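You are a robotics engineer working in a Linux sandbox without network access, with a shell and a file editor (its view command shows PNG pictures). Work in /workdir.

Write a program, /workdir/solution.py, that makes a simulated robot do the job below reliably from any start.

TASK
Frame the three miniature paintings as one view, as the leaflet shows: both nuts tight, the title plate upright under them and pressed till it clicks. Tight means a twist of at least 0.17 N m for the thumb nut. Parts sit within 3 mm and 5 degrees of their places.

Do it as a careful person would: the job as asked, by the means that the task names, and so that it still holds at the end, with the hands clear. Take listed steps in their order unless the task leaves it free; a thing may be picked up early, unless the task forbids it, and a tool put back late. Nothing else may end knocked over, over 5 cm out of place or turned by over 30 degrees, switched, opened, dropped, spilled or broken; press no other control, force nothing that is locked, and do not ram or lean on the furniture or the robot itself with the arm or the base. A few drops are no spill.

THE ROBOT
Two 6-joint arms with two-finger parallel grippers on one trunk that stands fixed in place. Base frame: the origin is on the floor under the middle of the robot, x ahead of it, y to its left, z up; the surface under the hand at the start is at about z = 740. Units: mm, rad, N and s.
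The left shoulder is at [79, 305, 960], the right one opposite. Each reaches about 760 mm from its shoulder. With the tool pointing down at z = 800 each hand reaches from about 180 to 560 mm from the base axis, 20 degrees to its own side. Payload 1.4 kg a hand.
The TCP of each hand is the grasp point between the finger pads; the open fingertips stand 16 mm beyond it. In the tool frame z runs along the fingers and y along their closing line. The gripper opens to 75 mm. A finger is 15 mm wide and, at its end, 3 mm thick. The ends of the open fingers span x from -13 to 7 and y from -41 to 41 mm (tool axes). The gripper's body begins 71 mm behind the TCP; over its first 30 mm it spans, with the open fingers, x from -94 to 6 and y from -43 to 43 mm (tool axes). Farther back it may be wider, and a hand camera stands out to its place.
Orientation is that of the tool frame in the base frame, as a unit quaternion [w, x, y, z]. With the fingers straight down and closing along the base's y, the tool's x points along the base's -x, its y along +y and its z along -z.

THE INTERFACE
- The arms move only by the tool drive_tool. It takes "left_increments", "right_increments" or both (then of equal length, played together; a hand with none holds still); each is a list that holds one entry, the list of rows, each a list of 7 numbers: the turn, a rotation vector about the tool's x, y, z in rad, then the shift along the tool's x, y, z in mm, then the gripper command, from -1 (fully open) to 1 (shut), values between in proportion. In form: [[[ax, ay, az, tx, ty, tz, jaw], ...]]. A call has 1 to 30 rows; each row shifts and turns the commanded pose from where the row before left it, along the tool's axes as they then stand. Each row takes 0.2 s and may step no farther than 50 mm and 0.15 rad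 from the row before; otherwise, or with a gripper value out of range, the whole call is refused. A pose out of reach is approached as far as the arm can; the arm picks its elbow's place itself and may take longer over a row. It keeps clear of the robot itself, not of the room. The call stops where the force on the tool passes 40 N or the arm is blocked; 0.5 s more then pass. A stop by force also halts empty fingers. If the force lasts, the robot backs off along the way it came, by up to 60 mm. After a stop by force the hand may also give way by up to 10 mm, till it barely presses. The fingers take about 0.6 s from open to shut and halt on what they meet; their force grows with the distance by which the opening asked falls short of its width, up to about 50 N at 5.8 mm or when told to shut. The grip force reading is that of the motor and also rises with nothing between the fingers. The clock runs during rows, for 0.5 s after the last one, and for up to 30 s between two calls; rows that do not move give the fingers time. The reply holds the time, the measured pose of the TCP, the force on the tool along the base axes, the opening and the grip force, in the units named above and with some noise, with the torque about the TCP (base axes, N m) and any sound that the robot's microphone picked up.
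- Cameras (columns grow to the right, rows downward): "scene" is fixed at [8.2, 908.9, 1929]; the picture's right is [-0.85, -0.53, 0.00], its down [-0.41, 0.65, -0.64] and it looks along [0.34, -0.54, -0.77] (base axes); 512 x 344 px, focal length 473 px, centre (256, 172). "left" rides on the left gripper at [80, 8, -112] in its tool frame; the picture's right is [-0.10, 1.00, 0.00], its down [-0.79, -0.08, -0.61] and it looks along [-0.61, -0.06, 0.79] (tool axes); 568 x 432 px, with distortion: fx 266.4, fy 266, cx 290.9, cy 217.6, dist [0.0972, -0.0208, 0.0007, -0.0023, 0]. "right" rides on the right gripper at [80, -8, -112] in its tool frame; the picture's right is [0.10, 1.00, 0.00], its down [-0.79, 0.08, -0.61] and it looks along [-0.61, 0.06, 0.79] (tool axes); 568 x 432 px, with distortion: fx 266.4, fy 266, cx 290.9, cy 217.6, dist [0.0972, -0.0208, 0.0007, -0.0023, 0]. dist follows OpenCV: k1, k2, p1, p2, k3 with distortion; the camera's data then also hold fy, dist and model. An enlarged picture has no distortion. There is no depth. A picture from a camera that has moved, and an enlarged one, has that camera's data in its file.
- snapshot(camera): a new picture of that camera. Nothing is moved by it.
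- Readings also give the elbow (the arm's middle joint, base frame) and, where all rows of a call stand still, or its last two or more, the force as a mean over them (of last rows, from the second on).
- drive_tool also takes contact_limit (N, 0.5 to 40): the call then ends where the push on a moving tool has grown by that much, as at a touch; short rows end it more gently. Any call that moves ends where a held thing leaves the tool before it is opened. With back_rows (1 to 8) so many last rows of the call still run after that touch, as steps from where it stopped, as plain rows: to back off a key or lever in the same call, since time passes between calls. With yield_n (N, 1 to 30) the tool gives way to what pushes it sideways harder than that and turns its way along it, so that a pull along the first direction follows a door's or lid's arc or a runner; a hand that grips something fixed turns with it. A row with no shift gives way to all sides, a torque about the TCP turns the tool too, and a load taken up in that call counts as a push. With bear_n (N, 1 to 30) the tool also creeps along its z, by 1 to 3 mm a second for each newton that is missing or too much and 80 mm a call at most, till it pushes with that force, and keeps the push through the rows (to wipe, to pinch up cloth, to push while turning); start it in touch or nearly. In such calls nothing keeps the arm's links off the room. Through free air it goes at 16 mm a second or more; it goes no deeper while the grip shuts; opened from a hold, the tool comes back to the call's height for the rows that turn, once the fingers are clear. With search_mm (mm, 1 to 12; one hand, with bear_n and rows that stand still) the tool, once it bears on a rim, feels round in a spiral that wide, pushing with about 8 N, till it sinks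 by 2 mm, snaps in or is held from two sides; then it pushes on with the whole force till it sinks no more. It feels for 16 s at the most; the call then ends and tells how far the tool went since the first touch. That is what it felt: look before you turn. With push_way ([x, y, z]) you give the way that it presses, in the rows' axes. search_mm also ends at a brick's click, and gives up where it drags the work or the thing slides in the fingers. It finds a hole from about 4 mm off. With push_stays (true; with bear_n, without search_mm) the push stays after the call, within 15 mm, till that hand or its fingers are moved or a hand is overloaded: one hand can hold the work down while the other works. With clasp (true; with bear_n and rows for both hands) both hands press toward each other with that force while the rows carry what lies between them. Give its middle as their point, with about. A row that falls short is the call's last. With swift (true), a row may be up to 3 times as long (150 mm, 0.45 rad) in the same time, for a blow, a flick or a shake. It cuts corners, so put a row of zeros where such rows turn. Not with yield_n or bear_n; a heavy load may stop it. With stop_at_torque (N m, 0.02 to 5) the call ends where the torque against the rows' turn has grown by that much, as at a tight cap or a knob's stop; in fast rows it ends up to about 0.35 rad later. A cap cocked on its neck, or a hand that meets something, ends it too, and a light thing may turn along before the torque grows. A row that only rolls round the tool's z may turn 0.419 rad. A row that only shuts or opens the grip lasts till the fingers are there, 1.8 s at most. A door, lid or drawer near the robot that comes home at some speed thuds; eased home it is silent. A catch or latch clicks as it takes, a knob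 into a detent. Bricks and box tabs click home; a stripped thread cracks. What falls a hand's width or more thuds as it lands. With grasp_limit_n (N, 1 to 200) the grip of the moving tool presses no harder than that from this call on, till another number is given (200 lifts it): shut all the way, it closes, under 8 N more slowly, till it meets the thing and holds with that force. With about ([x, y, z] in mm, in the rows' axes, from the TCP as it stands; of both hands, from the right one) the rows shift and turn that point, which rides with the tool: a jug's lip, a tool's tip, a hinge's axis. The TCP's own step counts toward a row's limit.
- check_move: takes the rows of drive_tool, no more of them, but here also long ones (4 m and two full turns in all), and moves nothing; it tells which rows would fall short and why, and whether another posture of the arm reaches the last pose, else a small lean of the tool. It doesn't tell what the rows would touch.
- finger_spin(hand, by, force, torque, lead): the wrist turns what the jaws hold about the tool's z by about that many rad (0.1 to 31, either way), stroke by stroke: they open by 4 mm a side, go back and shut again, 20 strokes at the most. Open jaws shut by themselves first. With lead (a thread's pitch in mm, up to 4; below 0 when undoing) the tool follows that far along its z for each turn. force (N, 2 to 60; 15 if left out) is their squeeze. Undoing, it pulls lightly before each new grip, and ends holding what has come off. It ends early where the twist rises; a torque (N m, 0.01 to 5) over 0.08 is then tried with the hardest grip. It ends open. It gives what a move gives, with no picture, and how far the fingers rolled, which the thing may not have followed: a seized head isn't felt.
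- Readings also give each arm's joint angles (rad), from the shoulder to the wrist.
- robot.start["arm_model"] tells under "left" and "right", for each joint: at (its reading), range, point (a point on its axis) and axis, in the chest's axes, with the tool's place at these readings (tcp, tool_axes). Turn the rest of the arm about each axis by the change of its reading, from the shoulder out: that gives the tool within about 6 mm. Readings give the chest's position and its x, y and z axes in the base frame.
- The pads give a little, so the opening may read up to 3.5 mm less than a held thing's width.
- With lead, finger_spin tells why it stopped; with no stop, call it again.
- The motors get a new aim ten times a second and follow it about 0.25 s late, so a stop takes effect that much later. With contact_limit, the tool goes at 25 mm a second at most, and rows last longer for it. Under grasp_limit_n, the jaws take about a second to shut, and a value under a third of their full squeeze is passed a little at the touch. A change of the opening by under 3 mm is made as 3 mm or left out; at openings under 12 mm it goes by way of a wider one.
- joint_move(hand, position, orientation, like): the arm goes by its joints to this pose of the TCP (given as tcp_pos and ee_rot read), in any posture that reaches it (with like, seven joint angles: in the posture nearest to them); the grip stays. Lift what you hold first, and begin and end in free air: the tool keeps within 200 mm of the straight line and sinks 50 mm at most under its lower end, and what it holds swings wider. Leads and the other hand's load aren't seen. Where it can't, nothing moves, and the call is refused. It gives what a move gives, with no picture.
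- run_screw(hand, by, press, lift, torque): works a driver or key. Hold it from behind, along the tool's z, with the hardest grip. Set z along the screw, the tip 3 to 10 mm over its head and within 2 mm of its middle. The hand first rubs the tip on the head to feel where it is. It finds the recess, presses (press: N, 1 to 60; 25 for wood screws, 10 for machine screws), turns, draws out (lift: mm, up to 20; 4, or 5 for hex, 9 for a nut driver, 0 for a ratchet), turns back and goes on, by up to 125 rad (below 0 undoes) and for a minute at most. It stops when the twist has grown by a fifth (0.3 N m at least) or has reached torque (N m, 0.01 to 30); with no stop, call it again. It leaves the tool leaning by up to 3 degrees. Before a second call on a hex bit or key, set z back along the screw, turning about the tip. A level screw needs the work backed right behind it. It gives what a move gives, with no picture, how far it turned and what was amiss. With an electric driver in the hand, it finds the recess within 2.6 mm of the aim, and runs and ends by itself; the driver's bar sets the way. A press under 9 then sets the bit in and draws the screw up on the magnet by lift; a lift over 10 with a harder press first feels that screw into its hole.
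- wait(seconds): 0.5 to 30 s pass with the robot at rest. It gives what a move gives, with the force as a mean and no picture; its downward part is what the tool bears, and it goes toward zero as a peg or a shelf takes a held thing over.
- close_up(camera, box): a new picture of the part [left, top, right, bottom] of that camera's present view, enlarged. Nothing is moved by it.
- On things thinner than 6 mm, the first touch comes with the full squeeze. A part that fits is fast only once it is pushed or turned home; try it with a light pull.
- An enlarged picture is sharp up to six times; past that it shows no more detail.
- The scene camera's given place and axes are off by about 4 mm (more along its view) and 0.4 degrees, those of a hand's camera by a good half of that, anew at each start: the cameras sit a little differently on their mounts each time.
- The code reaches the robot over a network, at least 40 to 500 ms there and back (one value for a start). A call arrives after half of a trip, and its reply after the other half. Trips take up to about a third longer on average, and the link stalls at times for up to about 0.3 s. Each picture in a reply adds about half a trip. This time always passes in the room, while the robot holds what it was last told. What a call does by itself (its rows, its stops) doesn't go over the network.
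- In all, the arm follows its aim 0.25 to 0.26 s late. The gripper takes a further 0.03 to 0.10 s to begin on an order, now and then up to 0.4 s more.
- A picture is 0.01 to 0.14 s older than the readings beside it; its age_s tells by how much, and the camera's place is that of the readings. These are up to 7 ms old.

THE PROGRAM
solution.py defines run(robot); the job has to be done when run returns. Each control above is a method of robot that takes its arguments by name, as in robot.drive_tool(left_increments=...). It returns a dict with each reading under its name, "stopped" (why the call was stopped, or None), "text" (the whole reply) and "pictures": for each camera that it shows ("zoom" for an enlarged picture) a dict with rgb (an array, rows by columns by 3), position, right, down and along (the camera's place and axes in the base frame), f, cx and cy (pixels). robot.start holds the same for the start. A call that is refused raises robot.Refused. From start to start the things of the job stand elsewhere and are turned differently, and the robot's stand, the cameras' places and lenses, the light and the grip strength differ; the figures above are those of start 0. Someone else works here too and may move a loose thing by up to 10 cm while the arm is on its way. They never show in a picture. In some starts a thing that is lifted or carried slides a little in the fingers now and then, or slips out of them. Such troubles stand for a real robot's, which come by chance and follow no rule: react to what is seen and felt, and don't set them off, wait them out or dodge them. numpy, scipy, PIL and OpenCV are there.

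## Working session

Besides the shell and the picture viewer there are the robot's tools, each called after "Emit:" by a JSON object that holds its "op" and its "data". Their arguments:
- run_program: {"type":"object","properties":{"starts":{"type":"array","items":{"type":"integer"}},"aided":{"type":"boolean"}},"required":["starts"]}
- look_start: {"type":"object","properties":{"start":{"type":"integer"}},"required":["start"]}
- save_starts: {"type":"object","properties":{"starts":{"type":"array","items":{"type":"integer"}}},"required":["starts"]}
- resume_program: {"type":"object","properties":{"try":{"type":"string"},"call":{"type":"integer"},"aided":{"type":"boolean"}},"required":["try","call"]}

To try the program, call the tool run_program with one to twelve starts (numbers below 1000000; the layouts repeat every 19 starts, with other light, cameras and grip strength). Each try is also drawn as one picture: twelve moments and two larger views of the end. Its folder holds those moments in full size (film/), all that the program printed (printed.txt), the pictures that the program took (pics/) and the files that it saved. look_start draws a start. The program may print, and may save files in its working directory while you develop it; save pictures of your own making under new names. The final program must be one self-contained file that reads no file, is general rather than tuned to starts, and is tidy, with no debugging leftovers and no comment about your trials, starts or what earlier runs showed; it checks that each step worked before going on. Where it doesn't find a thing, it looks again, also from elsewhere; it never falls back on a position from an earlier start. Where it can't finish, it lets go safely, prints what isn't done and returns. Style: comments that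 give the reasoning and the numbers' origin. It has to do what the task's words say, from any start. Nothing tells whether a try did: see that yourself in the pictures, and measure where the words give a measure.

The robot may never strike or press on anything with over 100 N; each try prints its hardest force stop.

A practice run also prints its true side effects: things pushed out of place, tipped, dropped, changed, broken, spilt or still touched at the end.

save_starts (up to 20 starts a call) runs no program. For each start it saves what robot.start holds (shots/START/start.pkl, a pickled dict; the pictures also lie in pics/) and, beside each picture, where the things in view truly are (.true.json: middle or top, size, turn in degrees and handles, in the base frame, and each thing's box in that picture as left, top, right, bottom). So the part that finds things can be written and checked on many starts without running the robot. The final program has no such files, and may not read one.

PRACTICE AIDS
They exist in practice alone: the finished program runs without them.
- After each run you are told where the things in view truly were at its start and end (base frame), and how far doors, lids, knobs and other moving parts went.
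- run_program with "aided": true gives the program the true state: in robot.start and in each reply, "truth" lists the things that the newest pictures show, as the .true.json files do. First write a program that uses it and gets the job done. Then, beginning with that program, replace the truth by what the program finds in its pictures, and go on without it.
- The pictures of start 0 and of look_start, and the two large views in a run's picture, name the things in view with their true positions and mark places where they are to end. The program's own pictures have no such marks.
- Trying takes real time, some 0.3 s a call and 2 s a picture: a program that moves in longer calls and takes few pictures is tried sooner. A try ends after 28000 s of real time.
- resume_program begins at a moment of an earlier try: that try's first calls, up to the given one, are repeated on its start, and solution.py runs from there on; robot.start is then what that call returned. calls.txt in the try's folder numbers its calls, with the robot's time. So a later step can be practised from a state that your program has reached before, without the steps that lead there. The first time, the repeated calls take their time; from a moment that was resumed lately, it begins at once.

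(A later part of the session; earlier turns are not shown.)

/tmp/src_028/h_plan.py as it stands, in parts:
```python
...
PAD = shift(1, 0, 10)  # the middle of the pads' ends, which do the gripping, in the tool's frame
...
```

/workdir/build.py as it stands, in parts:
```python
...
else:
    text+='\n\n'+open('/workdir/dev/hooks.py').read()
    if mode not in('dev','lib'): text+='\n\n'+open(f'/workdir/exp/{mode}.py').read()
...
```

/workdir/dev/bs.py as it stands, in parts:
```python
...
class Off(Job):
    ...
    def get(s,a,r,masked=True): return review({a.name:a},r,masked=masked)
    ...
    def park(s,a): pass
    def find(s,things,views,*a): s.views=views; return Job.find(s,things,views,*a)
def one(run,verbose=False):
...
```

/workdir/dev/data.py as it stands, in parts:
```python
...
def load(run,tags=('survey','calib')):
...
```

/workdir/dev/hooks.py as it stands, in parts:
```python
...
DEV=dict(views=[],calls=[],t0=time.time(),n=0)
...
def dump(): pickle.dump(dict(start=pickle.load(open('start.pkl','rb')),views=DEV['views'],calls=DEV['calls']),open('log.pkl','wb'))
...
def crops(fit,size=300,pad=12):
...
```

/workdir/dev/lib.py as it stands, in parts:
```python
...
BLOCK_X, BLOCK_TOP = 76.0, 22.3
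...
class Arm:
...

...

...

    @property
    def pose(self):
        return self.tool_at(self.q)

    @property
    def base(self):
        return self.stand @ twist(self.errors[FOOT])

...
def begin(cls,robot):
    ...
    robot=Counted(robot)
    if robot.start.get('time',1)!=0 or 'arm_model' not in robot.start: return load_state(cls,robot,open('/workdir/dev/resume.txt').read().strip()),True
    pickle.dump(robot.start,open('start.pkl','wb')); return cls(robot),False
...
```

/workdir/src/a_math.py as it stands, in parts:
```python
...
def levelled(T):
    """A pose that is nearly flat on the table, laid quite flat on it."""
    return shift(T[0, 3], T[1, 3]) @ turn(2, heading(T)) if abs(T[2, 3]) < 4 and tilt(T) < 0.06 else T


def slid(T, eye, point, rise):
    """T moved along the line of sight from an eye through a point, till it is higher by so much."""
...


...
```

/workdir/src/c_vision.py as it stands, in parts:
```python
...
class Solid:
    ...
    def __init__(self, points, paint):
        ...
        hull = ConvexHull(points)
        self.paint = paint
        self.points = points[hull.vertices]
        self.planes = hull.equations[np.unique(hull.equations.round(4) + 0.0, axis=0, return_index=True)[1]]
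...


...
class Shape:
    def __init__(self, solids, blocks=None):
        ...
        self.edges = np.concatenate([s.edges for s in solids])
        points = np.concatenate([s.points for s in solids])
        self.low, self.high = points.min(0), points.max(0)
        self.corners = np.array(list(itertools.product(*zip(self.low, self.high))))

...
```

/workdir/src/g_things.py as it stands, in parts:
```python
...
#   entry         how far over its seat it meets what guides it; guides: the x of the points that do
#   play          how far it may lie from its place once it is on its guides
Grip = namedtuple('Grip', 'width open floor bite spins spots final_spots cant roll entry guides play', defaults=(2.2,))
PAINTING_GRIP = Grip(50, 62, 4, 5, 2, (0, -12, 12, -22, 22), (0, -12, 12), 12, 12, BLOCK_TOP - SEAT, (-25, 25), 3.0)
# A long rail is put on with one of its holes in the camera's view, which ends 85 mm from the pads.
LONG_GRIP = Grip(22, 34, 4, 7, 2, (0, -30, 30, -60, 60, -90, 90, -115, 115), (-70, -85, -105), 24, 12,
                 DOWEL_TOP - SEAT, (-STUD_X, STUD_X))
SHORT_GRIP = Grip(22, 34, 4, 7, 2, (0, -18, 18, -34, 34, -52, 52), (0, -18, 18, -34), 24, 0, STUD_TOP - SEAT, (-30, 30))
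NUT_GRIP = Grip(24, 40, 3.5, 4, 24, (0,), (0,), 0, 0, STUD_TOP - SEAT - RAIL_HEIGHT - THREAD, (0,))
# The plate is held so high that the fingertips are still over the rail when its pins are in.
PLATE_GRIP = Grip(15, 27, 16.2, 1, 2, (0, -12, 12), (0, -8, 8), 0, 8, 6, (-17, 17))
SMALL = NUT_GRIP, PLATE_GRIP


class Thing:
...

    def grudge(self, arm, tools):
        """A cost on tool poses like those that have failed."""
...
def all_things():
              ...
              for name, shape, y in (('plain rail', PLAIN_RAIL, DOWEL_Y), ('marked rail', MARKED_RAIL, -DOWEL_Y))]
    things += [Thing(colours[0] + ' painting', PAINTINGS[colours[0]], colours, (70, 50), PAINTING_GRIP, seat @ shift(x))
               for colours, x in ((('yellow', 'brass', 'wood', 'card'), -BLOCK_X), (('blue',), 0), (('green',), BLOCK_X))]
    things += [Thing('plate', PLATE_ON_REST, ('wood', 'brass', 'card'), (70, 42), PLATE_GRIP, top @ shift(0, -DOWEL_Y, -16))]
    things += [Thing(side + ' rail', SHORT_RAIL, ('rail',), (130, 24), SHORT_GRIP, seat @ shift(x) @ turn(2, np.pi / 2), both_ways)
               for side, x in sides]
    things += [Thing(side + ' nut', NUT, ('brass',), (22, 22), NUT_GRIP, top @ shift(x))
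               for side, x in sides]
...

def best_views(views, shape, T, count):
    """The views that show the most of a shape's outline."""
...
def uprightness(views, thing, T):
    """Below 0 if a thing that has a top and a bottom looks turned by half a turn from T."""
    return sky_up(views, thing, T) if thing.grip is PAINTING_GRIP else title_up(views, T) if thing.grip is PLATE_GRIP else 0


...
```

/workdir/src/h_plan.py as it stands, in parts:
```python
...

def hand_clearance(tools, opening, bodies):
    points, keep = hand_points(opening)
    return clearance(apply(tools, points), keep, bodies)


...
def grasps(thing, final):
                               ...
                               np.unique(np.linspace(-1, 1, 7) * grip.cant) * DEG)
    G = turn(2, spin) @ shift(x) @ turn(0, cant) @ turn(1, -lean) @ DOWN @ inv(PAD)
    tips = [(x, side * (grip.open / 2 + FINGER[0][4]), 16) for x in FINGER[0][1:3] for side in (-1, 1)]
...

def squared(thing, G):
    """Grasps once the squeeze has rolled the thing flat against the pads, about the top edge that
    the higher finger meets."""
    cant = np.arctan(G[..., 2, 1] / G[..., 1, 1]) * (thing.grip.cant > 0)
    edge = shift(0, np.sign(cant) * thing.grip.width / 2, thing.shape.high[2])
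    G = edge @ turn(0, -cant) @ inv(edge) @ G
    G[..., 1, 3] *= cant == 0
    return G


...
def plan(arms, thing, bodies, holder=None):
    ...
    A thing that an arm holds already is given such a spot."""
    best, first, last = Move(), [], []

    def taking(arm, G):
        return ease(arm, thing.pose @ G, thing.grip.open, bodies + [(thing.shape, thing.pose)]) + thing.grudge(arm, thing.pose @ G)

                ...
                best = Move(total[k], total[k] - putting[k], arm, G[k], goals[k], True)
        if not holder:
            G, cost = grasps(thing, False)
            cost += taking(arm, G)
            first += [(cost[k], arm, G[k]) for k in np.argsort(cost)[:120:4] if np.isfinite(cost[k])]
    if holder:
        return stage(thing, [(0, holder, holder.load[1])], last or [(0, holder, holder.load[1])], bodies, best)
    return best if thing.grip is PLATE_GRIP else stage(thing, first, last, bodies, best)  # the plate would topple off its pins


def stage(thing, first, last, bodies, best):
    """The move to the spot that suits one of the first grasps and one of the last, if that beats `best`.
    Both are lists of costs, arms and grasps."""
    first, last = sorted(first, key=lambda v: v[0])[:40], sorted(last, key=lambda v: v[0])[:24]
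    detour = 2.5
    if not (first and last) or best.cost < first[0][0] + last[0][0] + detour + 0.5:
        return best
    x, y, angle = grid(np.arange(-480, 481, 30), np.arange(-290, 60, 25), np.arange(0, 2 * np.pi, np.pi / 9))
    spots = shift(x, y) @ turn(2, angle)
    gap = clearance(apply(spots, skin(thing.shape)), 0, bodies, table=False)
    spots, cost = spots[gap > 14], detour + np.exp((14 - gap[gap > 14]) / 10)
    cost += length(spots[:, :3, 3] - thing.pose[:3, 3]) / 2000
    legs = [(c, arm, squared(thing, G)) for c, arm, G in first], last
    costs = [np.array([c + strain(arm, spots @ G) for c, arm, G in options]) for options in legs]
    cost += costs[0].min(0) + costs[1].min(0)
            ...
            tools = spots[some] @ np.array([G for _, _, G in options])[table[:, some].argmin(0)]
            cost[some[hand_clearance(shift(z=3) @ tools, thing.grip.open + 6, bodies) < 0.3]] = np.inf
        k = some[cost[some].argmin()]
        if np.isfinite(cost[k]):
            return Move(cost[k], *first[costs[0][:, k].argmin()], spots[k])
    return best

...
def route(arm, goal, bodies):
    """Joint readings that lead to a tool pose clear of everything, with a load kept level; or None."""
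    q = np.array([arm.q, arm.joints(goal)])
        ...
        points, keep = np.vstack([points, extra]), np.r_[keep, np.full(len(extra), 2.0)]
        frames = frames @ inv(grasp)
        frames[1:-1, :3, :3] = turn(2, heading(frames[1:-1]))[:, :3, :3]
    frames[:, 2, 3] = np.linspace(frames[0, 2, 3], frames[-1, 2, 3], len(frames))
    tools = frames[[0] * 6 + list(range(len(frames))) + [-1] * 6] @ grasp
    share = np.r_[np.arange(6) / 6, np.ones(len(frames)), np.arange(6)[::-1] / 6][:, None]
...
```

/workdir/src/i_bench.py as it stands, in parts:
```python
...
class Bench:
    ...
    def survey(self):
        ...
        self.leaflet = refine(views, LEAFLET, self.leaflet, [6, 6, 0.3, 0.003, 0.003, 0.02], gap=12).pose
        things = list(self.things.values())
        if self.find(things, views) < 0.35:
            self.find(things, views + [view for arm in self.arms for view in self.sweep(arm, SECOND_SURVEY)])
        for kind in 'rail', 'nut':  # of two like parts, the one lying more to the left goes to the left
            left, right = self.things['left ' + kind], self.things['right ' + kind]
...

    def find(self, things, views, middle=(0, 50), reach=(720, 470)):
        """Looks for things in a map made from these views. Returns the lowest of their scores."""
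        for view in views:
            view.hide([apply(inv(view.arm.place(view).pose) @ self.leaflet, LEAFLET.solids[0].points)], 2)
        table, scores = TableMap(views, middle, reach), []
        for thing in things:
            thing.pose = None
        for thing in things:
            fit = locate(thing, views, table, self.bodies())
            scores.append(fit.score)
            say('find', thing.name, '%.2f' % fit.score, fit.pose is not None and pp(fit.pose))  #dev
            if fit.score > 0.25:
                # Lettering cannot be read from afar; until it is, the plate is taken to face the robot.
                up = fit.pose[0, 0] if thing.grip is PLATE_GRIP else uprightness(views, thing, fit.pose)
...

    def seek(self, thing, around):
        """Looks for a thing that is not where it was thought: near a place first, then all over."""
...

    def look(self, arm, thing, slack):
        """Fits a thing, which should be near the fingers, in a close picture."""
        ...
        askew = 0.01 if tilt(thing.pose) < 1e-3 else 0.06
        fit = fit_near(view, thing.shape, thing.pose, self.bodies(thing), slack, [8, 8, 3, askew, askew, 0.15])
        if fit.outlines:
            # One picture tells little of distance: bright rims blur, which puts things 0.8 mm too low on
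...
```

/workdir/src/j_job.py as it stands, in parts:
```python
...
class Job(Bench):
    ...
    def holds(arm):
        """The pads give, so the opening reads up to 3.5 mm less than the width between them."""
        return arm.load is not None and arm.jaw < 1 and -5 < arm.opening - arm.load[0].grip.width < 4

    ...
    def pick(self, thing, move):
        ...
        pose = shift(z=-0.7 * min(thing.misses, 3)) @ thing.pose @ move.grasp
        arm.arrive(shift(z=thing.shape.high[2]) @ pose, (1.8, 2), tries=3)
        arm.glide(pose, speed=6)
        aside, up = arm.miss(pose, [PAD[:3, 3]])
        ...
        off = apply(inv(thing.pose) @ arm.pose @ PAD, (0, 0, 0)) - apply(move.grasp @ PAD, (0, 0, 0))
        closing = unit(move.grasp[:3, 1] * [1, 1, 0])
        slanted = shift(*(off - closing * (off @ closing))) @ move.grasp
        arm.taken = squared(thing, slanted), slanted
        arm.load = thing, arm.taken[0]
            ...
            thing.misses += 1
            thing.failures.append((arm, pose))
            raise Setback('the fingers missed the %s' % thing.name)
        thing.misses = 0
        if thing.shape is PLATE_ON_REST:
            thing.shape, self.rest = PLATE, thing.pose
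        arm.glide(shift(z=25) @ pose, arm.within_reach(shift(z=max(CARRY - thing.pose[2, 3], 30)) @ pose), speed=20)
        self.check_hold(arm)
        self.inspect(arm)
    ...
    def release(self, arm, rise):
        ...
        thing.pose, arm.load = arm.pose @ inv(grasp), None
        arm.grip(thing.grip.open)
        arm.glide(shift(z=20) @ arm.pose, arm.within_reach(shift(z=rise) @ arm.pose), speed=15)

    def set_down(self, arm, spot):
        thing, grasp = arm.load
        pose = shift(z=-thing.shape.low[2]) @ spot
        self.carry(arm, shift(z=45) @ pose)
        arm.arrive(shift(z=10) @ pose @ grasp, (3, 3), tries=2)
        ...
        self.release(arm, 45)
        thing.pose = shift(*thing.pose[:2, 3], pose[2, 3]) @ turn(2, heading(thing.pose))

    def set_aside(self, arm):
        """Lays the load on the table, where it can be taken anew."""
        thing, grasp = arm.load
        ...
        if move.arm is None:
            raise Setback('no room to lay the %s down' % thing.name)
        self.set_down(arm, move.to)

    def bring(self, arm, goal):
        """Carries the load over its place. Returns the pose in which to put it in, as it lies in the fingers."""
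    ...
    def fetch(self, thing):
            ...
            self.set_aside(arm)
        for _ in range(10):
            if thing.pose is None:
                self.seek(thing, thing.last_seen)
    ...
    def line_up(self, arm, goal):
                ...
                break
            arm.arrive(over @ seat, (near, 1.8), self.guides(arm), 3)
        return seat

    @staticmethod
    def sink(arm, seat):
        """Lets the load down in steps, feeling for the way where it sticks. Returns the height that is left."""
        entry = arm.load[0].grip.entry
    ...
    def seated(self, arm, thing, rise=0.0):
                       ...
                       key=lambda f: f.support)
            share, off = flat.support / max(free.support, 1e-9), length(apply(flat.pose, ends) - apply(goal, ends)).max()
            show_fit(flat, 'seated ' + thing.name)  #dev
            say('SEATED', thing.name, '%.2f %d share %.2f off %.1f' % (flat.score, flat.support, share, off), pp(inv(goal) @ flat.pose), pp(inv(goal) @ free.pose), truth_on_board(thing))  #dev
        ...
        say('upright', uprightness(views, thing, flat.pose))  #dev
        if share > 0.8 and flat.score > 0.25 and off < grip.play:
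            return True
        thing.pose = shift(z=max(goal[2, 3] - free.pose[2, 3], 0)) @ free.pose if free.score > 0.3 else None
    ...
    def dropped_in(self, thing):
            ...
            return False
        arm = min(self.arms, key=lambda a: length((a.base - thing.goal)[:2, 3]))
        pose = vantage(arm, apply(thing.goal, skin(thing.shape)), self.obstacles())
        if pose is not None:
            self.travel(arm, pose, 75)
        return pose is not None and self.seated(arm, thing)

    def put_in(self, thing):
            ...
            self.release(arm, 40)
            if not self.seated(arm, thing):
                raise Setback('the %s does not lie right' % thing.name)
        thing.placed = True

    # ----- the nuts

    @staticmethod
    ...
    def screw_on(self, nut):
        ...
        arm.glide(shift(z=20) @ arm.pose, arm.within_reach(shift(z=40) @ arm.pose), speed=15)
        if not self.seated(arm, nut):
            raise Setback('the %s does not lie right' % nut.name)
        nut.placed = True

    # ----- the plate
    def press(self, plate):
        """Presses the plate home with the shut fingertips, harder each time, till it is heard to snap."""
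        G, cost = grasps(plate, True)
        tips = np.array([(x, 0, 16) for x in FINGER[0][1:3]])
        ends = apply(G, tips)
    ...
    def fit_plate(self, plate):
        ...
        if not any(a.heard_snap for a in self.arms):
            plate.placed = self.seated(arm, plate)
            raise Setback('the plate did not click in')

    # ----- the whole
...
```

```bash
cd /workdir; cp -r src bak/src_032pre; cat dev/sub.py; cat > /tmp/e1.py <<'EOF'
import sys; sys.path.insert(0,'/workdir/dev')
from sub import sub
sub('src/a_math.py',
('''def slid(T, eye, point, rise):''','''def level_frame(T):
    return shift(*T[:3, 3]) @ turn(2, heading(T))


def way_up(tool):
    """The steepest direction along the pads of a tool."""
    return unit(UP - tool[:3, 1] * tool[2, 1])


def slid(T, eye, point, rise):'''),
('''    return shift(T[0, 3], T[1, 3]) @ turn(2, heading(T)) if abs''','''    return shift(z=-T[2, 3]) @ level_frame(T) if abs'''))
sub('src/c_vision.py',
('''        self.paint = paint
''','''        self.paint, self.volume = paint, hull.volume
'''),
('''        points = np.concatenate([s.points for s in solids])
        self.low, self.high = points.min(0), points.max(0)
''','''        self.points = np.concatenate([s.points for s in solids])
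        self.centre = np.average([s.middle for s in solids], 0, [s.volume for s in solids])
        self.low, self.high = self.points.min(0), self.points.max(0)
'''))
sub('src/g_things.py',
('''#   play          how far it may lie from its place once it is on its guides
Grip = namedtuple('Grip', 'width open floor bite spins spots final_spots cant roll entry guides play', defaults=(2.2,))
PAINTING_GRIP = Grip(50, 62, 4, 5, 2, (0, -12, 12, -22, 22), (0, -12, 12), 12, 12, BLOCK_TOP - SEAT, (-25, 25), 3.0)
''','''#   lays          the turns about its x (degrees) in which it can lie on the table; it is laid down in the first
#   play          how far it may lie from its place once it is on its guides
#   across        the turn about z from its y to the closing line
Grip = namedtuple('Grip', 'width open floor bite spins spots final_spots cant roll entry guides lays play across',
                  defaults=((0,), 2.2, 0.0))
PAINTING_GRIP = Grip(50, 62, 4, 5, 2, (0, -12, 12, -22, 22), (0, -12, 12), 12, 12, BLOCK_TOP - SEAT, (-25, 25), play=3.0)
'''),
('''                 DOWEL_TOP - SEAT, (-STUD_X, STUD_X))
SHORT_GRIP = Grip(22, 34, 4, 7, 2, (0, -18, 18, -34, 34, -52, 52), (0, -18, 18, -34), 24, 0, STUD_TOP - SEAT, (-30, 30))
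NUT_GRIP = Grip(24, 40, 3.5, 4, 24, (0,), (0,), 0, 0, STUD_TOP - SEAT - RAIL_HEIGHT - THREAD, (0,))
# The plate is held so high that the fingertips are still over the rail when its pins are in.
PLATE_GRIP = Grip(15, 27, 16.2, 1, 2, (0, -12, 12), (0, -8, 8), 0, 8, 6, (-17, 17))
SMALL = NUT_GRIP, PLATE_GRIP
''','''                 DOWEL_TOP - SEAT, (-STUD_X, STUD_X), (0, 90, 180))
SHORT_GRIP = Grip(22, 34, 4, 7, 2, (0, -18, 18, -34, 34, -52, 52), (0, -18, 18, -34), 24, 0,
                  STUD_TOP - SEAT, (-30, 30), (0, 90, 180))
NUT_GRIP = Grip(24, 40, 3.5, 4, 24, (0,), (0,), 0, 0, STUD_TOP - SEAT - RAIL_HEIGHT - THREAD, (0,), (0, 44, 90, 180))
# The plate is held so high that the fingertips are still over the rail when its pins are nearly in.
PLATE_GRIP = Grip(15, 27, 15.3, 1, 2, (0, -12, 12), (0, -8, 8), 0, 8, 6, (-17, 17))
# Off its rest it lies on its pins and one edge, and only its ends are free.
END_GRIP = Grip(48, 60, 15.3, 1, 2, (0,), (0,), 0, 0, 6, (-17, 17), (48, 0, 90, 180), across=np.pi / 2)
PLATE_GRIPS = PLATE_GRIP, END_GRIP
SMALL = NUT_GRIP, *PLATE_GRIPS
'''),
('''    def grudge(self, arm, tools):''','''    @property
    def slim(self):
        """A slim thing is turned over about its length, any other about the line between the pads."""
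        return self.size[0] > 2 * self.size[1]

    def grudge(self, arm, tools):'''),
('''    return sky_up(views, thing, T) if thing.grip is PAINTING_GRIP else title_up(views, T) if thing.grip is PLATE_GRIP else 0
''','''    views = [view for view in views if unit((view.pose - T)[:3, 3]) @ T[:3, 2] > 0.3]
    if views and thing.grip is PAINTING_GRIP:
        return sky_up(views, thing, T)
    return title_up(views, T) if views and thing.grip in PLATE_GRIPS else 0
'''))
open('src/g_things.py','a').write('''

def likely_places(thing, views, others, around, reach):
    """Poses on the table at which these views show a thing's colours, apart from other bodies of the like."""
    paints = {solid.paint for solid in thing.shape.solids}
    paints |= {'brass', 'yellow'} if paints & {'brass', 'yellow'} else set()
    for view in views:
        view.hide([apply(inv(view.pose) @ T, solid.points) for shape, T in others for solid in shape.solids
                   if shape is LEAFLET or solid.paint in paints - {'hole', 'white', 'sky'}], 3)
    table = TableMap(views, around[:2], reach)
    inside = table.share(*thing.colours)
    angles = np.arange(0, 0.1 if thing.shape is NUT else np.pi, min(14.0 / thing.size[0], 0.13))
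    found = table.match(inside, table.seen - inside, thing.size, angles, 5)
    # What falls, or is pushed aside, stays near.
    return sorted(((score * (1 + np.exp(-(length((T[:3, 3] - around)[:2]) / 150) ** 2)) / 2, T) for score, T in found if score > 0.2),
                  key=lambda v: -v[0])


def laid(shape, T, others, eye):
    """T moved along the line of sight from an eye until the shape rests on the table or on other bodies."""
    points = np.concatenate([shape.points, np.linspace(shape.edges[:, 0], shape.edges[:, 1], 13)[1:-1:2].reshape(-1, 3)])
    points = points[::len(points) // 300 + 1]
    for _ in range(2):
        rises = np.arange(0, 60, 2.0) - apply(T, shape.points)[:, 2].min()
        clear = clearance(apply(shift(z=rises) @ T, points), 0, others, table=False) > -1
        T = slid(T, eye, apply(T, shape.centre), rises[clear.argmax()])
    return T


def guesses(thing, T, others, eye):
    """The ways in which a thing may lie that an eye sees at T: the pose, how far that may be off, and a weight
    that favours the plain ways. Near other bodies it may lie on them, or lean on them at any angle."""
    shape, random = thing.shape, np.random.default_rng(0)
    lays = [turn(2, spin) @ turn(0, lay * DEG) for lay in thing.grip.lays
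            for spin in np.arange(0, 2 * np.pi - 0.01, np.pi if shape is not NUT else np.pi / 6 if lay % 180 else 7)]
    ways = [(R, (), [12, 12, 0.5, 0.006, 0.006, 0.4], 1.15) for R in lays]
    if clearance(apply(T, skin(shape))[None], 0, others, table=False)[0] < 25:
        spread = np.array([0.35, min(20 / thing.size[0], 0.35)])
        ways += [(R, others, [12, 12, 8, 0.02, 0.02, 0.4], 1.08) for R in lays]
        ways += [(twist([0, 0, 0, *random.normal(0, spread), 0]) @ lays[random.integers(len(lays) if k % 2 else 2)],
                  others, [12, 12, 10, *spread, 0.4], 1.0) for k in range(40)]
    return [(laid(shape, shift(z=12) @ T @ R @ shift(*-shape.centre), under, eye), np.array(spread), weight)
            for R, under, spread, weight in ways]


def how_it_lies(thing, views, T, eye, others):
    """The fit, in some close views, of a thing that an eye saw at T and that may lie anyhow."""
    shape, ways, best, best_worth = thing.shape, guesses(thing, T, others, eye), Fit(None), 0

    def fitted(view, pose, slack, spread):
        return fit_near(view, shape, pose, others, slack, spread, shift(*apply(pose, shape.centre) - T[:3, 3]) @ T)

    for first in views:
        tries = [(fitted(first, pose, 20, spread), spread, weight) for pose, spread, weight in ways]
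        for fit, spread, weight in sorted(tries, key=lambda v: -v[0].support * v[0].score * v[2])[:5]:
            # The views' places disagree by some mm, but all must show the thing turned alike.
            fits = [fit if view is first else fitted(view, fit.pose, 10, np.minimum(spread, [8] * 3 + [0.06] * 3)) for view in views]
            worth = weight * sum(np.sqrt(f.support * f.score) for f in fits)
            note_try(thing, fits, worth, weight)  #dev
            if worth > best_worth:
                # Each view tells the place across its line of sight far better than along it.
                centres = np.array([apply(f.pose, shape.centre) for f in fits])
                trust = [np.eye(3) - 0.86 * np.outer(*[unit(c - v.pose[:3, 3])] * 2) for c, v in zip(centres, views)]
                off = centres - apply(fit.pose, shape.centre)
                off = np.linalg.solve(sum(trust) + np.diag([0, 0, (3 / spread[2]) ** 2]), np.einsum('nij,nj->i', trust, off))
                pose = shift(*off) @ fit.pose
                if sum(uprightness([v], thing, f.pose) for v, f in zip(views, fits)) < 0:
                    pose = pose @ HALF_TURN
                best, best_worth = Fit(pose, np.mean([f.score for f in fits])), worth
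                best.fits = fits  #dev
    return best
''')
sub('src/i_bench.py',
('''        things = list(self.things.values())
        if self.find(things, views) < 0.35:
            self.find(things, views + [view for arm in self.arms for view in self.sweep(arm, SECOND_SURVEY)])
''','''        if self.find_parts(views) < 0.45:
            self.find_parts(views + [view for arm in self.arms for view in self.sweep(arm, SECOND_SURVEY)])
'''),
('''    def find(self, things, views, middle=(0, 50), reach=(720, 470)):
        """Looks for things in a map made from these views. Returns the lowest of their scores."""
''','''    def find_parts(self, views):
        """Looks for all parts in a map made from these views. Returns the lowest of their scores."""
'''),
('''        table, scores = TableMap(views, middle, reach), []
        for thing in things:
            thing.pose = None
        for thing in things:
''','''        table, scores, things = TableMap(views), [], list(self.things.values())
        for thing in things:
            thing.pose = None
        # In the sun the yellow painting and the plate's rest look alike, so the surer of the two chooses first.
        things[2:4] = sorted(things[2:4], key=lambda thing: -locate(thing, views, table, self.bodies()).score)
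        for thing in things:
'''),
('''            if fit.score > 0.25:
                # Lettering''','''            if fit.score > 0.35:
                # Lettering'''))
s=open('src/i_bench.py').read()
a=s.index('    def seek(self, thing, around):'); b=s.index('    def look(self, arm, thing, slack):')
s=s[:a]+'''    def nearest_arm(self, place):
        return min(self.arms, key=lambda arm: length(arm.base[:2, 3] - place[:2]))

    def look_round(self, around):
        """Pictures of a place, one by one, then sets of pictures of the whole table."""
        arm, last = self.nearest_arm(around), []
        points = np.stack(grid(*[c + np.arange(-120, 121, 40) for c in around[:2]], [10]), -1)
        for rolls in (0, -45, 45), (-90, -45), (45, 90):
            pose = vantage(arm, points, self.obstacles(), rolls, last)
            if pose is not None:
                self.travel(arm, pose, 75)
                last = [arm.snapshot()]
                yield last, (330, 330)
        for stations, arm in itertools.product((SURVEY, SECOND_SURVEY), (arm, self.arms[arm is self.arms[0]])):
            yield self.sweep(arm, stations), np.add((720, 470), abs(around[:2]))

    def examine(self, thing, T, eye):
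        """Looks closely, from two sides, at what an eye saw at T. Returns the thing's fit there, and the views."""
        arm, others, views = self.nearest_arm(T[:3, 3]), self.bodies(thing), []
        pose = laid(thing.shape, shift(z=12) @ T @ shift(*-thing.shape.centre), others, eye)
        points = np.concatenate([apply(shift(*d) @ pose, skin(thing.shape)) for d in 16 * np.vstack([np.eye(3), -np.eye(3)[:2]])])
        for _ in range(2):
            tool = vantage(arm, points, self.obstacles(thing) + [(thing.shape, shift(z=15) @ pose)], unlike=views)
            if tool is not None:
                self.travel(arm, tool, 75)
                views.append(arm.close_up(points))
        note_examine(thing, views, T, eye, others)  #dev
        fit = how_it_lies(thing, views, T, eye, others)
        show_lie(thing, fit)  #dev
        return fit, views

    def seek(self, thing, around):
        """Looks for a thing that is not where it was thought, and sees how it lies."""
        thing.pose, thing.last_seen, thing.just_found = None, around, True
        if thing.shape is PLATE:
            thing.grip, thing.size, thing.colours = END_GRIP, (48, 14), ('brass',)
        best, tried = Fit(None), []
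        for number, (views, reach) in enumerate(self.look_round(around)):
            enough = max(0.55 - 0.06 * number, 0.3)  # in poor light no fit is a good one
            for score, T in likely_places(thing, views, self.bodies(), around, reach)[:3]:
                say('likely %.2f' % score, pp(T))  #dev
                if best.score < enough and all(length((T - other)[:2, 3]) > 15 for other in tried):
                    tried.append(T)
                    eye = min((view.pose[:3, 3] for view in views), key=lambda eye: length(eye - T[:3, 3]))
                    fit, close = self.examine(thing, T, eye)
                    if fit.score > best.score:
                        best, best_views = fit, close
            if best.score >= enough:
                thing.pose = best.pose
                if tilt(thing.pose) < 0.4:
                    self.sort_long_rails([thing], best_views)
                if thing.pose is not None:
                    return
                best = Fit(None)
        raise Setback('the %s was not found' % thing.name)

'''.replace('best_views','its_views')+s[b:]
open('src/i_bench.py','w').write(s)
sub('src/i_bench.py',
('''        fit = fit_near(view, thing.shape, thing.pose, self.bodies(thing), slack, [8, 8, 3, askew, askew, 0.15])
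''','''        spread = [8, 8, 3, askew, askew, 0.15]
        fit = fit_near(view, thing.shape, thing.pose, self.bodies(thing), slack, spread, level_frame(thing.pose))
'''))
sub('src/g_things.py',
('''    things += [Thing(colours[0] + ' painting', PAINTINGS[colours[0]], colours, (70, 50), PAINTING_GRIP, seat @ shift(x))
               for colours, x in ((('yellow', 'brass', 'wood', 'card'), -BLOCK_X), (('blue',), 0), (('green',), BLOCK_X))]
    things += [Thing('plate', PLATE_ON_REST, ('wood', 'brass', 'card'), (70, 42), PLATE_GRIP, top @ shift(0, -DOWEL_Y, -16))]
''','''    things += [Thing('plate', PLATE_ON_REST, ('wood', 'brass', 'card'), (70, 42), PLATE_GRIP, top @ shift(0, -DOWEL_Y, -16))]
    things += [Thing(colours[0] + ' painting', PAINTINGS[colours[0]], colours, (70, 50), PAINTING_GRIP, seat @ shift(x))
               for colours, x in ((('yellow', 'brass', 'wood', 'card'), -BLOCK_X), (('blue',), 0), (('green',), BLOCK_X))]
'''))
EOF
./py /tmp/e1.py; grep -n "PLATE_GRIP\b" src/h_plan.py src/j_job.py src/i_bench.py | cut -c1-170
```

```text
def sub(f,*pairs):
    s=open(f).read()
    for a,b in pairs:
        assert s.count(a)==1,(f,a,s.count(a))
        s=s.replace(a,b)
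    open(f,'w').write(s)
src/h_plan.py:116:    roll, foot = share * grip.roll * DEG, shift(z=2 + 10 * (grip is PLATE_GRIP))
src/h_plan.py:164:    return best if thing.grip is PLATE_GRIP else stage(thing, first, last, bodies, best)  # the plate would topple off its pins
src/j_job.py:65:        height = 1.0 if thing.grip is PLATE_GRIP else 1.6  # the plate is but 4 mm thick
src/j_job.py:125:        if arm.room(goal @ grasp) < 0 and thing.grip is not PLATE_GRIP:
src/j_job.py:133:            if thing.grip is PLATE_GRIP:  # it would topple if it were set down
src/j_job.py:143:            awkward = move.taking > (1e9 if thing.grip is PLATE_GRIP else 3.5) and thing.pose[2, 3] < 4
src/j_job.py:201:        if thing.grip is PLATE_GRIP and chosen == 0:  # its distance from the camera is better known than seen
src/j_job.py:285:                if thing.grip is PLATE_GRIP:
src/i_bench.py:161:                up = fit.pose[0, 0] if thing.grip is PLATE_GRIP else uprightness(views, thing, fit.pose)
```

```bash
cd /workdir; cat > /tmp/e2.py <<'EOF'
import sys; sys.path.insert(0,'/workdir/dev')
from sub import sub
sub('src/h_plan.py',
('''def hand_clearance(tools, opening, bodies):
    points, keep = hand_points(opening)
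    return clearance(apply(tools, points), keep, bodies)
''','''def hand_clearance(tools, opening, bodies, table=True):
    points, keep = hand_points(opening)
    return clearance(apply(tools, points), keep, bodies, table)
'''),
('''    G = turn(2, spin) @ shift(x) @ turn(0, cant)''','''    G = turn(2, spin + grip.across) @ shift(x) @ turn(0, cant)'''),
('''def squared(thing, G):
    """Grasps once the squeeze has rolled the thing flat against the pads, about the top edge that
    the higher finger meets."""
    cant = np.arctan(G[..., 2, 1] / G[..., 1, 1]) * (thing.grip.cant > 0)
    edge = shift(0, np.sign(cant) * thing.grip.width / 2, thing.shape.high[2])
    G = edge @ turn(0, -cant) @ inv(edge) @ G
    G[..., 1, 3] *= cant == 0
    return G
''','''def fallen_grasps(thing):
    """The like for a thing that lies anyhow: they close along whichever of its axes is about level."""
    grip = thing.grip
    spin, over, x, lean = grid(np.arange(grip.spins) * 2 * np.pi / grip.spins, (0, np.pi / 2)[:1 + (grip.cant > 20)], grip.spots,
                               np.arange(-40, 51, 5) * DEG)
    frames = shift(*thing.shape.centre) @ shift(x) @ turn(0, over) @ turn(2, spin + grip.across)
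    up = (thing.pose @ frames)[:, 2, :3]
    frames = frames @ turn(1, np.arctan2(up[:, 0], up[:, 2]))
    G = turn(1, -lean) @ DOWN @ inv(PAD)
    # The pads go to its middle, or as low as the table lets them. On a rail they stay 2 mm higher,
    # so that its edge comes down first when it is tipped.
    under = apply(inv(frames), thing.shape.points)[..., 2].min(1)
    G[:, 2, 3] += np.maximum(under - 0.5 - apply(G, [(x, 0, 16) for x in FINGER[0][1:3]])[..., 2].min(1), 2 * thing.slim)
    cost = 0.6 * (lean / 0.7) ** 2 + (x / 70) ** 2 + 3 * abs(up[:, 1])
    level = abs(up[:, 1]) < 0.75
    return (frames @ G)[level], cost[level]


def squared(thing, G):
    """Grasps once the squeeze has rolled the thing flat against the pads, about the top edge that
    the higher finger meets."""
    cant = np.arcsin(G[..., 2, 1].clip(-1, 1)) * np.sign(G[..., 1, 1])
    cant *= (abs(cant) > 1e-6) & (abs(cant) < (thing.grip.cant + 1) * DEG)
    edge = shift(0, np.sign(cant) * thing.grip.width / 2, thing.shape.high[2])
    G = edge @ turn(0, -cant) @ inv(edge) @ G
    G[..., 1, 3] *= cant == 0
    return G


def tipped(thing, G, angles):
    """Poses on the table, at the origin, of a thing held by a grasp and tipped by these angles."""
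    axis = np.eye(3)[0] if thing.slim else unit(G[:3, 1] * [1, 1, 0])
    poses = twist(np.multiply.outer(angles, np.r_[0, 0, 0, axis]))
    poses[..., 2, 3] = -apply(poses, thing.shape.points)[..., 2].min(-1)
    return poses


def laying(thing, G, wanted):
    """The cost and the pose of setting a thing down as near to a wanted tilt as the hand can get to the table.
    From 35 degrees off, a rail or a nut falls the rest of the way; from farther off it takes another move."""
    off = np.arange(-180, 180, 3) * DEG
    poses = tipped(thing, G, wanted + off)
    cost = np.where(hand_clearance(shift(z=3) @ poses @ G, thing.grip.width + 4, ()) > 0.3, 4 * off ** 2, np.inf)
    return cost.min(), poses[cost.argmin()]
'''),
('''shift(z=2 + 10 * (grip is PLATE_GRIP))''','''shift(z=2 + 10 * (grip is PLATE_GRIP))'''),
('''    best, first, last = Move(), [], []

    def taking''','''    best, first, last = Move(), [], []
    fallen = thing.grip is END_GRIP or tilt(thing.pose) > 0.4

    def taking'''),
('''        if not holder:
            G, cost = grasps(thing, False)
            cost += taking(arm, G)
            first += [(cost[k], arm, G[k]) for k in np.argsort(cost)[:120:4] if np.isfinite(cost[k])]
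    if holder:
        return stage(thing, [(0, holder, holder.load[1])], last or [(0, holder, holder.load[1])], bodies, best)
    return best if thing.grip is PLATE_GRIP else stage(thing, first, last, bodies, best)  # the plate would topple off its pins
''','''        if not holder and thing.grip is not PLATE_GRIP:  # the plate goes straight from its rest to its place
            G, cost = fallen_grasps(thing) if fallen else grasps(thing, False)
            cost += taking(arm, G)
            first += [(cost[k], arm, G[k]) for k in np.argsort(cost)[np.s_[:] if fallen else np.s_[:120:4]] if np.isfinite(cost[k])]
    first = [(0, holder, holder.load[1])] if holder else first
    for wanted in np.unique(np.array([-1, 1]) * thing.grip.lays[0] * DEG):
        downs = [(cost, arm, G, *laying(thing, squared(thing, G), wanted)) for cost, arm, G in first]
        ups = [(cost, arm, tipped(thing, G, wanted) @ G) for cost, arm, G in last]
        ups = [up for up in ups if hand_clearance(shift(z=3) @ up[2], thing.grip.open, ()) > 0]
        best = stage(thing, [(cost + more, arm, G, lay) for cost, arm, G, more, lay in downs], ups, bodies, best)
    return best
'''),
('''    """The move to the spot that suits one of the first grasps and one of the last, if that beats `best`.
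    Both are lists of costs, arms and grasps."""
    first, last = sorted(first, key=lambda v: v[0])[:40], sorted(last, key=lambda v: v[0])[:24]
    detour = 2.5
    if not (first and last) or best.cost < first[0][0] + last[0][0] + detour + 0.5:
        return best
''','''    """The move to the spot that suits one of the first grasps and one of the last, if that beats `best`.
    Both are lists of costs, arms and grasps; each of the first comes with the pose in which it sets the thing down."""
    first = sorted(first, key=lambda v: v[0])[:40]
    downs = [(cost, arm, lay @ squared(thing, G)) for cost, arm, G, lay in first]
    last = sorted(last, key=lambda v: v[0])[:24] or [(cost + 10, arm, G) for cost, arm, G in downs]
    detour = 2.5
    if not first or best.cost < first[0][0] + last[0][0] + detour + 0.5:
        return best
'''),
('''    legs = [(c, arm, squared(thing, G)) for c, arm, G in first], last
''','''    legs = downs, last
'''),
('''thing.grip.open + 6, bodies) < 0.3]] = np.inf''','''thing.grip.open + 6, bodies, table=False) < 0.3]] = np.inf'''),
('''            return Move(cost[k], *first[costs[0][:, k].argmin()], spots[k])
''','''            *taking, lay = first[costs[0][:, k].argmin()]
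            return Move(cost[k], *taking, spots[k] @ lay)
'''),
('''    """Joint readings that lead to a tool pose clear of everything, with a load kept level; or None."""''',
 '''    """Joint readings that lead to a tool pose clear of everything, with a level load kept level; or None."""'''),
('''        frames = frames @ inv(grasp)
        frames[1:-1, :3, :3] = turn(2, heading(frames[1:-1]))[:, :3, :3]
''','''        frames = frames @ inv(grasp)
        if tilt(frames[[0, -1]]).max() < 0.6:
            frames[1:-1, :3, :3] = turn(2, heading(frames[1:-1]))[:, :3, :3]
'''))
sub('src/j_job.py',
('''and -5 < arm.opening - arm.load[0].grip.width < 4''','''and -6 < arm.opening - arm.load[0].grip.width < 4'''),
('''        """The pads give, so the opening reads up to 3.5 mm less than the width between them."""''',
 '''        """The pads give, so the opening reads up to 3.5 mm less than the width; a rail on its side is 2 mm narrower."""'''),
('''        arm.arrive(shift(z=thing.shape.high[2]) @ pose, (1.8, 2), tries=3)
''','''        square = squared(thing, move.grasp)
        arm.arrive(shift(*thing.shape.high[2] * way_up(thing.pose @ square)) @ pose, (1.8, 2), tries=3)
'''),
('''        height = 1.0 if thing.grip is PLATE_GRIP else 1.6''','''        height = 1.0 if thing.grip in PLATE_GRIPS else 1.6'''),
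('''        closing = unit(move.grasp[:3, 1] * [1, 1, 0])
        slanted = shift(*(off - closing * (off @ closing))) @ move.grasp
''','''        slanted = shift(*(off - square[:3, 1] * (off @ square[:3, 1]))) @ move.grasp
'''),
('''        arm.glide(shift(z=25) @ pose, arm.within_reach(shift(z=max(CARRY - thing.pose[2, 3], 30)) @ pose), speed=20)
''','''        under = apply(thing.pose, thing.shape.points)[:, 2].min()
        arm.glide(shift(z=25) @ pose, arm.within_reach(shift(z=max(CARRY - under, 30)) @ pose), speed=20)
'''),
('''        arm.grip(thing.grip.open)
        arm.glide(shift(z=20) @ arm.pose, arm.within_reach(shift(z=rise) @ arm.pose), speed=15)

    def set_down(self, arm, spot):
        thing, grasp = arm.load
        pose = shift(z=-thing.shape.low[2]) @ spot
        self.carry''','''        if abs(arm.pose[2, 1]) > 0.5:  # the hand lies on its side, and draws its lower finger out from under the thing
            arm.grip(arm.opening + 8)
            arm.glide(shift(*30 * way_up(arm.pose)) @ arm.pose, speed=5)
        else:
            arm.grip(thing.grip.open)
        arm.glide(shift(z=20) @ arm.pose, arm.within_reach(shift(z=rise) @ arm.pose), speed=15)

    def set_down(self, arm, pose):
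        """Sets the load on the table. One that is left to fall over has to be looked at anew."""
        thing, grasp = arm.load
        self.carry'''),
('''        thing.pose = shift(*thing.pose[:2, 3], pose[2, 3]) @ turn(2, heading(thing.pose))
''','''        thing.last_seen = thing.pose[:3, 3]
        steady = abs(tilt(pose) - thing.grip.lays[0] * DEG) < DEG
        thing.pose = shift(z=pose[2, 3] - thing.pose[2, 3]) @ level_frame(thing.pose) @ inv(level_frame(pose)) @ pose if steady else None
'''),
('''        """Lays the load on the table, where it can be taken anew."""''','''        """Lays the load on the table, where it can be looked at and taken anew."""'''),
('''            raise Setback('no room to lay the %s down' % thing.name)
        self.set_down(arm, move.to)
''','''            raise Setback('no room to lay the %s down' % thing.name)
        self.set_down(arm, move.to)
        thing.pose = None
'''),
('''and thing.pose[2, 3] < 4
''','''and abs(thing.pose[2, 3]) + tilt(thing.pose) < 1e-6
'''),
('''                if thing.grip is PLATE_GRIP:
                    self.gauge''','''                if thing.grip in PLATE_GRIPS:
                    self.gauge'''),
('''            arm.arrive(over @ seat, (near, 1.8), self.guides(arm), 3)
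        return seat
''','''            arm.arrive(over @ seat, (near, 1.8), self.guides(arm), 3)
        if arm.miss(over @ seat, self.guides(arm))[0] > 8:
            arm.load[0].failures.append((arm, seat))
            raise Setback('the %s cannot be brought over its place' % arm.load[0].name)
        return seat
'''),
('''            share, off = flat.support / max(free.support, 1e-9), length(apply(flat.pose, ends) - apply(goal, ends)).max()
''','''            share = flat.support / max(free.support, 1e-9)
            off, free_off = (length(apply(fit.pose, ends) - apply(goal, ends)).max() for fit in (flat, free))
'''),
('''        if share > 0.8 and flat.score > 0.25 and off < grip.play:
''','''        if (share > 0.8 or free_off < 3.5) and flat.score > 0.25 and off < grip.play:
'''),
('''        arm = min(self.arms, key=lambda a: length((a.base - thing.goal)[:2, 3]))
        pose = vantage(arm, apply(thing.goal, skin(thing.shape)), self.obstacles())
        if pose is not None:
            self.travel(arm, pose, 75)
        return pose is not None and self.seated(arm, thing)
''','''        arm, around = self.nearest_arm(thing.goal[:3, 3]), thing.last_seen
        pose = vantage(arm, apply(thing.goal, skin(thing.shape)), self.obstacles())
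        if pose is not None:
            self.travel(arm, pose, 75)
            if self.seated(arm, thing):
                return True
        thing.pose, thing.last_seen = None, around
        return False
'''),
('''            if not self.seated(arm, thing):
                raise Setback('the %s does not lie right' % thing.name)
        thing.placed = True

    # ----- the nuts''','''            if not self.seated(arm, thing):
                thing.pose = None
                raise Setback('the %s does not lie right' % thing.name)
        thing.placed = True

    # ----- the nuts'''),
('''        G, cost = grasps(plate, True)
        tips =''','''        plate.grip = PLATE_GRIP
        G, cost = grasps(plate, True)
        tips ='''),
('''            plate.placed = self.seated(arm, plate)
''','''            plate.placed = self.seated(arm, plate)
            plate.pose = plate.goal if plate.placed else None
'''),
('''        if not self.seated(arm, nut):
            raise Setback('the %s does not lie right' % nut.name)
        nut.placed = True
''','''        if not self.seated(arm, nut):
            raise Setback('the %s does not lie right' % nut.name)
        nut.placed = True
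'''),
('''        for _ in range(10):
            if thing.pose is None:''','''        for _ in range(12):
            if thing.pose is None:'''),
('''            thing.failures.append((arm, pose))
            raise Setback('the fingers missed''','''            thing.failures.append((arm, pose))
            if thing.misses % 2 == 0:  # it may not lie as it seems; the plate may have been knocked off its rest
                if thing.shape is PLATE_ON_REST and thing.misses > 2:
                    thing.shape, self.rest = PLATE, thing.pose
                thing.pose, thing.last_seen = None, thing.pose[:3, 3]
            raise Setback('the fingers missed'''))
open('dev/hooks.py','a').write('''def note_try(thing,fits,worth,weight): DEV.setdefault('tries',[]).append((worth,weight,fits))
def note_examine(thing,views,T,eye,others):
    DEV['tries']=[]
    if os.getcwd()=='/workdir': return
    names={id(v):k for k,v in list(globals().items())+[('P'+k,v) for k,v in PAINTINGS.items()] if isinstance(v,Shape)}
    with open('exams.pkl','ab') as f: pickle.dump(dict(n=DEV['n'],thing=thing.name,shape=names[id(thing.shape)],views=[v.number for v in views],T=T,eye=eye,others=[(names[id(s)],M) for s,M in others],truth=DEV.get('truth'),board=DEV.get('board')),f)
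def show_lie(thing,fit):
    if fit.pose is None: return say('LIE none')
    say('LIE',thing.name,'%.2f'%fit.score,pp(fit.pose),'tilt %.0f'%(tilt(fit.pose)/DEG),truth_near(thing,fit.pose),' '.join('%.1f(%.2f,%.0f)'%(w,k,tilt(f[0].pose)/DEG) for w,k,f in sorted(DEV['tries'],key=lambda v:-v[0])[:5]))
    if os.getcwd()=='/workdir': return
    os.makedirs('fits',exist_ok=True); ims=[im for f in fit.fits for im in crops(f,400,25)]
    if ims: cv2.imwrite('fits/%03d_lie_%s.jpg'%(DEV['n'],thing.name.replace(' ','_')),np.hstack(ims))
def truth_near(thing,T,L=None,board=None):
    L=L or DEV.get('truth') or []
    DEV['board']=board or next((t for t in L if 'board' in t['name']),DEV.get('board'))
    if not DEV['board']: return ''
    key=thing.name.split()[-1]; key={'rail':'long' if thing.grip is LONG_GRIP else 'short','plate':'title'}.get(key,key)
    c=DEV['board']['centre']; due=apply(T,(thing.shape.low+thing.shape.high)/2)
    off=[(np.array([c[1]-t['centre'][1],t['centre'][0]-c[0],t['centre'][2]-740])-due,t) for t in L if key in t['name']]
    if not off: return 'TRUE ?'
    o,t=min(off,key=lambda v:length(v[0])); return 'TRUE %s yaw %s tilt %s'%(o.round(0),(t['yaw']+90+180)%360-180,t['tilt'])
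''')
sub('dev/bs.py',('''    def find(s,things,views,*a): s.views=views; return Job.find(s,things,views,*a)''','''    def find_parts(s,views): s.views=views; return Job.find_parts(s,views)'''))
EOF
./py /tmp/e2.py && ./build.py lib && cat dev/p2.py && ./py dev/lint.py; ls runs/031_start43/state
```

```text
from data import *
ORDER=['yellow painting','blue painting','green painting','plain rail','marked rail','left rail','right rail','left nut','right nut','plate']
def gs(m,x):
    R=m.grasp@PAD; can=np.arctan(R[2,1]/R[1,1])/DEG*(x.grip.cant>0); le=np.arctan2(-R[2,0],-R[2,2])/DEG
    held=squared(x,m.grasp)
    return '%s%.1f(x%.0f l%.0f%s%s)'%(m.arm.name[0],m.cost,R[0,3],-le,' c%.0f'%can if abs(can)>1 else '',' ROLL%.0f/%.0f'%(tilt(m.to)/DEG,m.arm.room(m.to@held)) if tilt(m.to)>.01 else '')
def setup(s):
    start=pickle.load(open(f'/workdir/shots/{s}/start.pkl','rb')); arms=[Arm(FakeRobot(start),h) for h in('left','right')]
    W=turn(2,np.pi/2)@shift(-BP[s][0][0],-BP[s][0][1],-740)
    for a in arms: a.stand=W@a.foot
    T=truth('start%d'%s); th=all_things(); g=lambda n:[p for k,p in T if k==n]
    P=g('miniature painting')
    for n,p in zip(ORDER[:3],P+[shift(-300,-150)]): th[n].pose=p
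    th['plain rail'].pose=g('long frame rail')[0]; th['marked rail'].pose=g('marked long frame rail')[0]
    for k,n in(('rail','short frame rail'),('nut','thumb nut')):
        v=sorted(g(n)+[shift(-250,-250)]*(len(g(n))<2),key=lambda p:p[0,3]); th['left '+k].pose,th['right '+k].pose=v
    th['plate'].pose=g('title plate')[0]
    a=arms[0]; return arms,th,[(BOARD,np.eye(4)),(LEAFLET,shift(0,205)),(SHELF,a.base@inv(a.foot))]
if __name__=='__main__':
  for s in map(int,sys.argv[1:] or range(19)):
    arms,th,fixed=setup(s); out=[]; t=time.time()
    for n in ORDER:
        x=th[n]; B=fixed+[(o.shape,o.pose) for o in th.values() if o is not x]; q=n[0]+n.split()[-1][0]+':'
        for i in range(4):
            m=plan(arms,x,B)
            d=plan_drag(arms,x,B) if m.taking>3.5 else Move()
            if m.arm is None and d.arm is None: q+='NONE'; break
            if d.cost<m.taking:
                m=d
                q+='DRAG(%.1f %.0fmm)>'%(m.cost,length((m.to-x.pose)[:3,3])); x.pose=m.to; continue
            q+=gs(m,x); x.pose=m.to
            if m.final: break
            q+='>'
        x.pose=x.goal; out+=[q]
    print(s,' '.join(out),'%.0fs'%(time.time()-t),flush=True)
unused local place force_torques
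unused local grow peg
unused local side finger_hulls
unused local to_camera view
unused local marks follow
unused local both_ways all_things
unused local seat all_things
unused local inner hand_points
unused local outer hand_points
unused local spins final_grasps
unused local row hooks
unused local frame sight
unused local cost press
unused local live load_state
unused local c truth_on_board
unused local due truth_on_board
unused globals ['dev_save', 'io', 'json', 'replay', 'review', 'run']
attrs never stored ['CELL', 'bite', 'cant', 'cost', 'entry', 'final', 'final_spots', 'floor', 'grasp', 'open', 'play', 'roll', 'spins', 'spots', 'taking', 'to']
attrs never read ['__getattr__', '__init__', 'map_score', 'number']
long lines [786, 1165, 2093, 2121, 2123, 2125, 2172, 2174, 2178, 2182, 2192, 2197]
042_survey.pkl
066_yellow_painting.pkl
098_blue_painting.pkl
140_green_painting.pkl
176_plain_rail.pkl
211_marked_rail.pkl
240_left_rail.pkl
268_right_rail.pkl
449_left_nut.pkl
651_right_nut.pkl
658_setback.pkl
672_setback.pkl
730_plate.pkl
731_end.pkl
```

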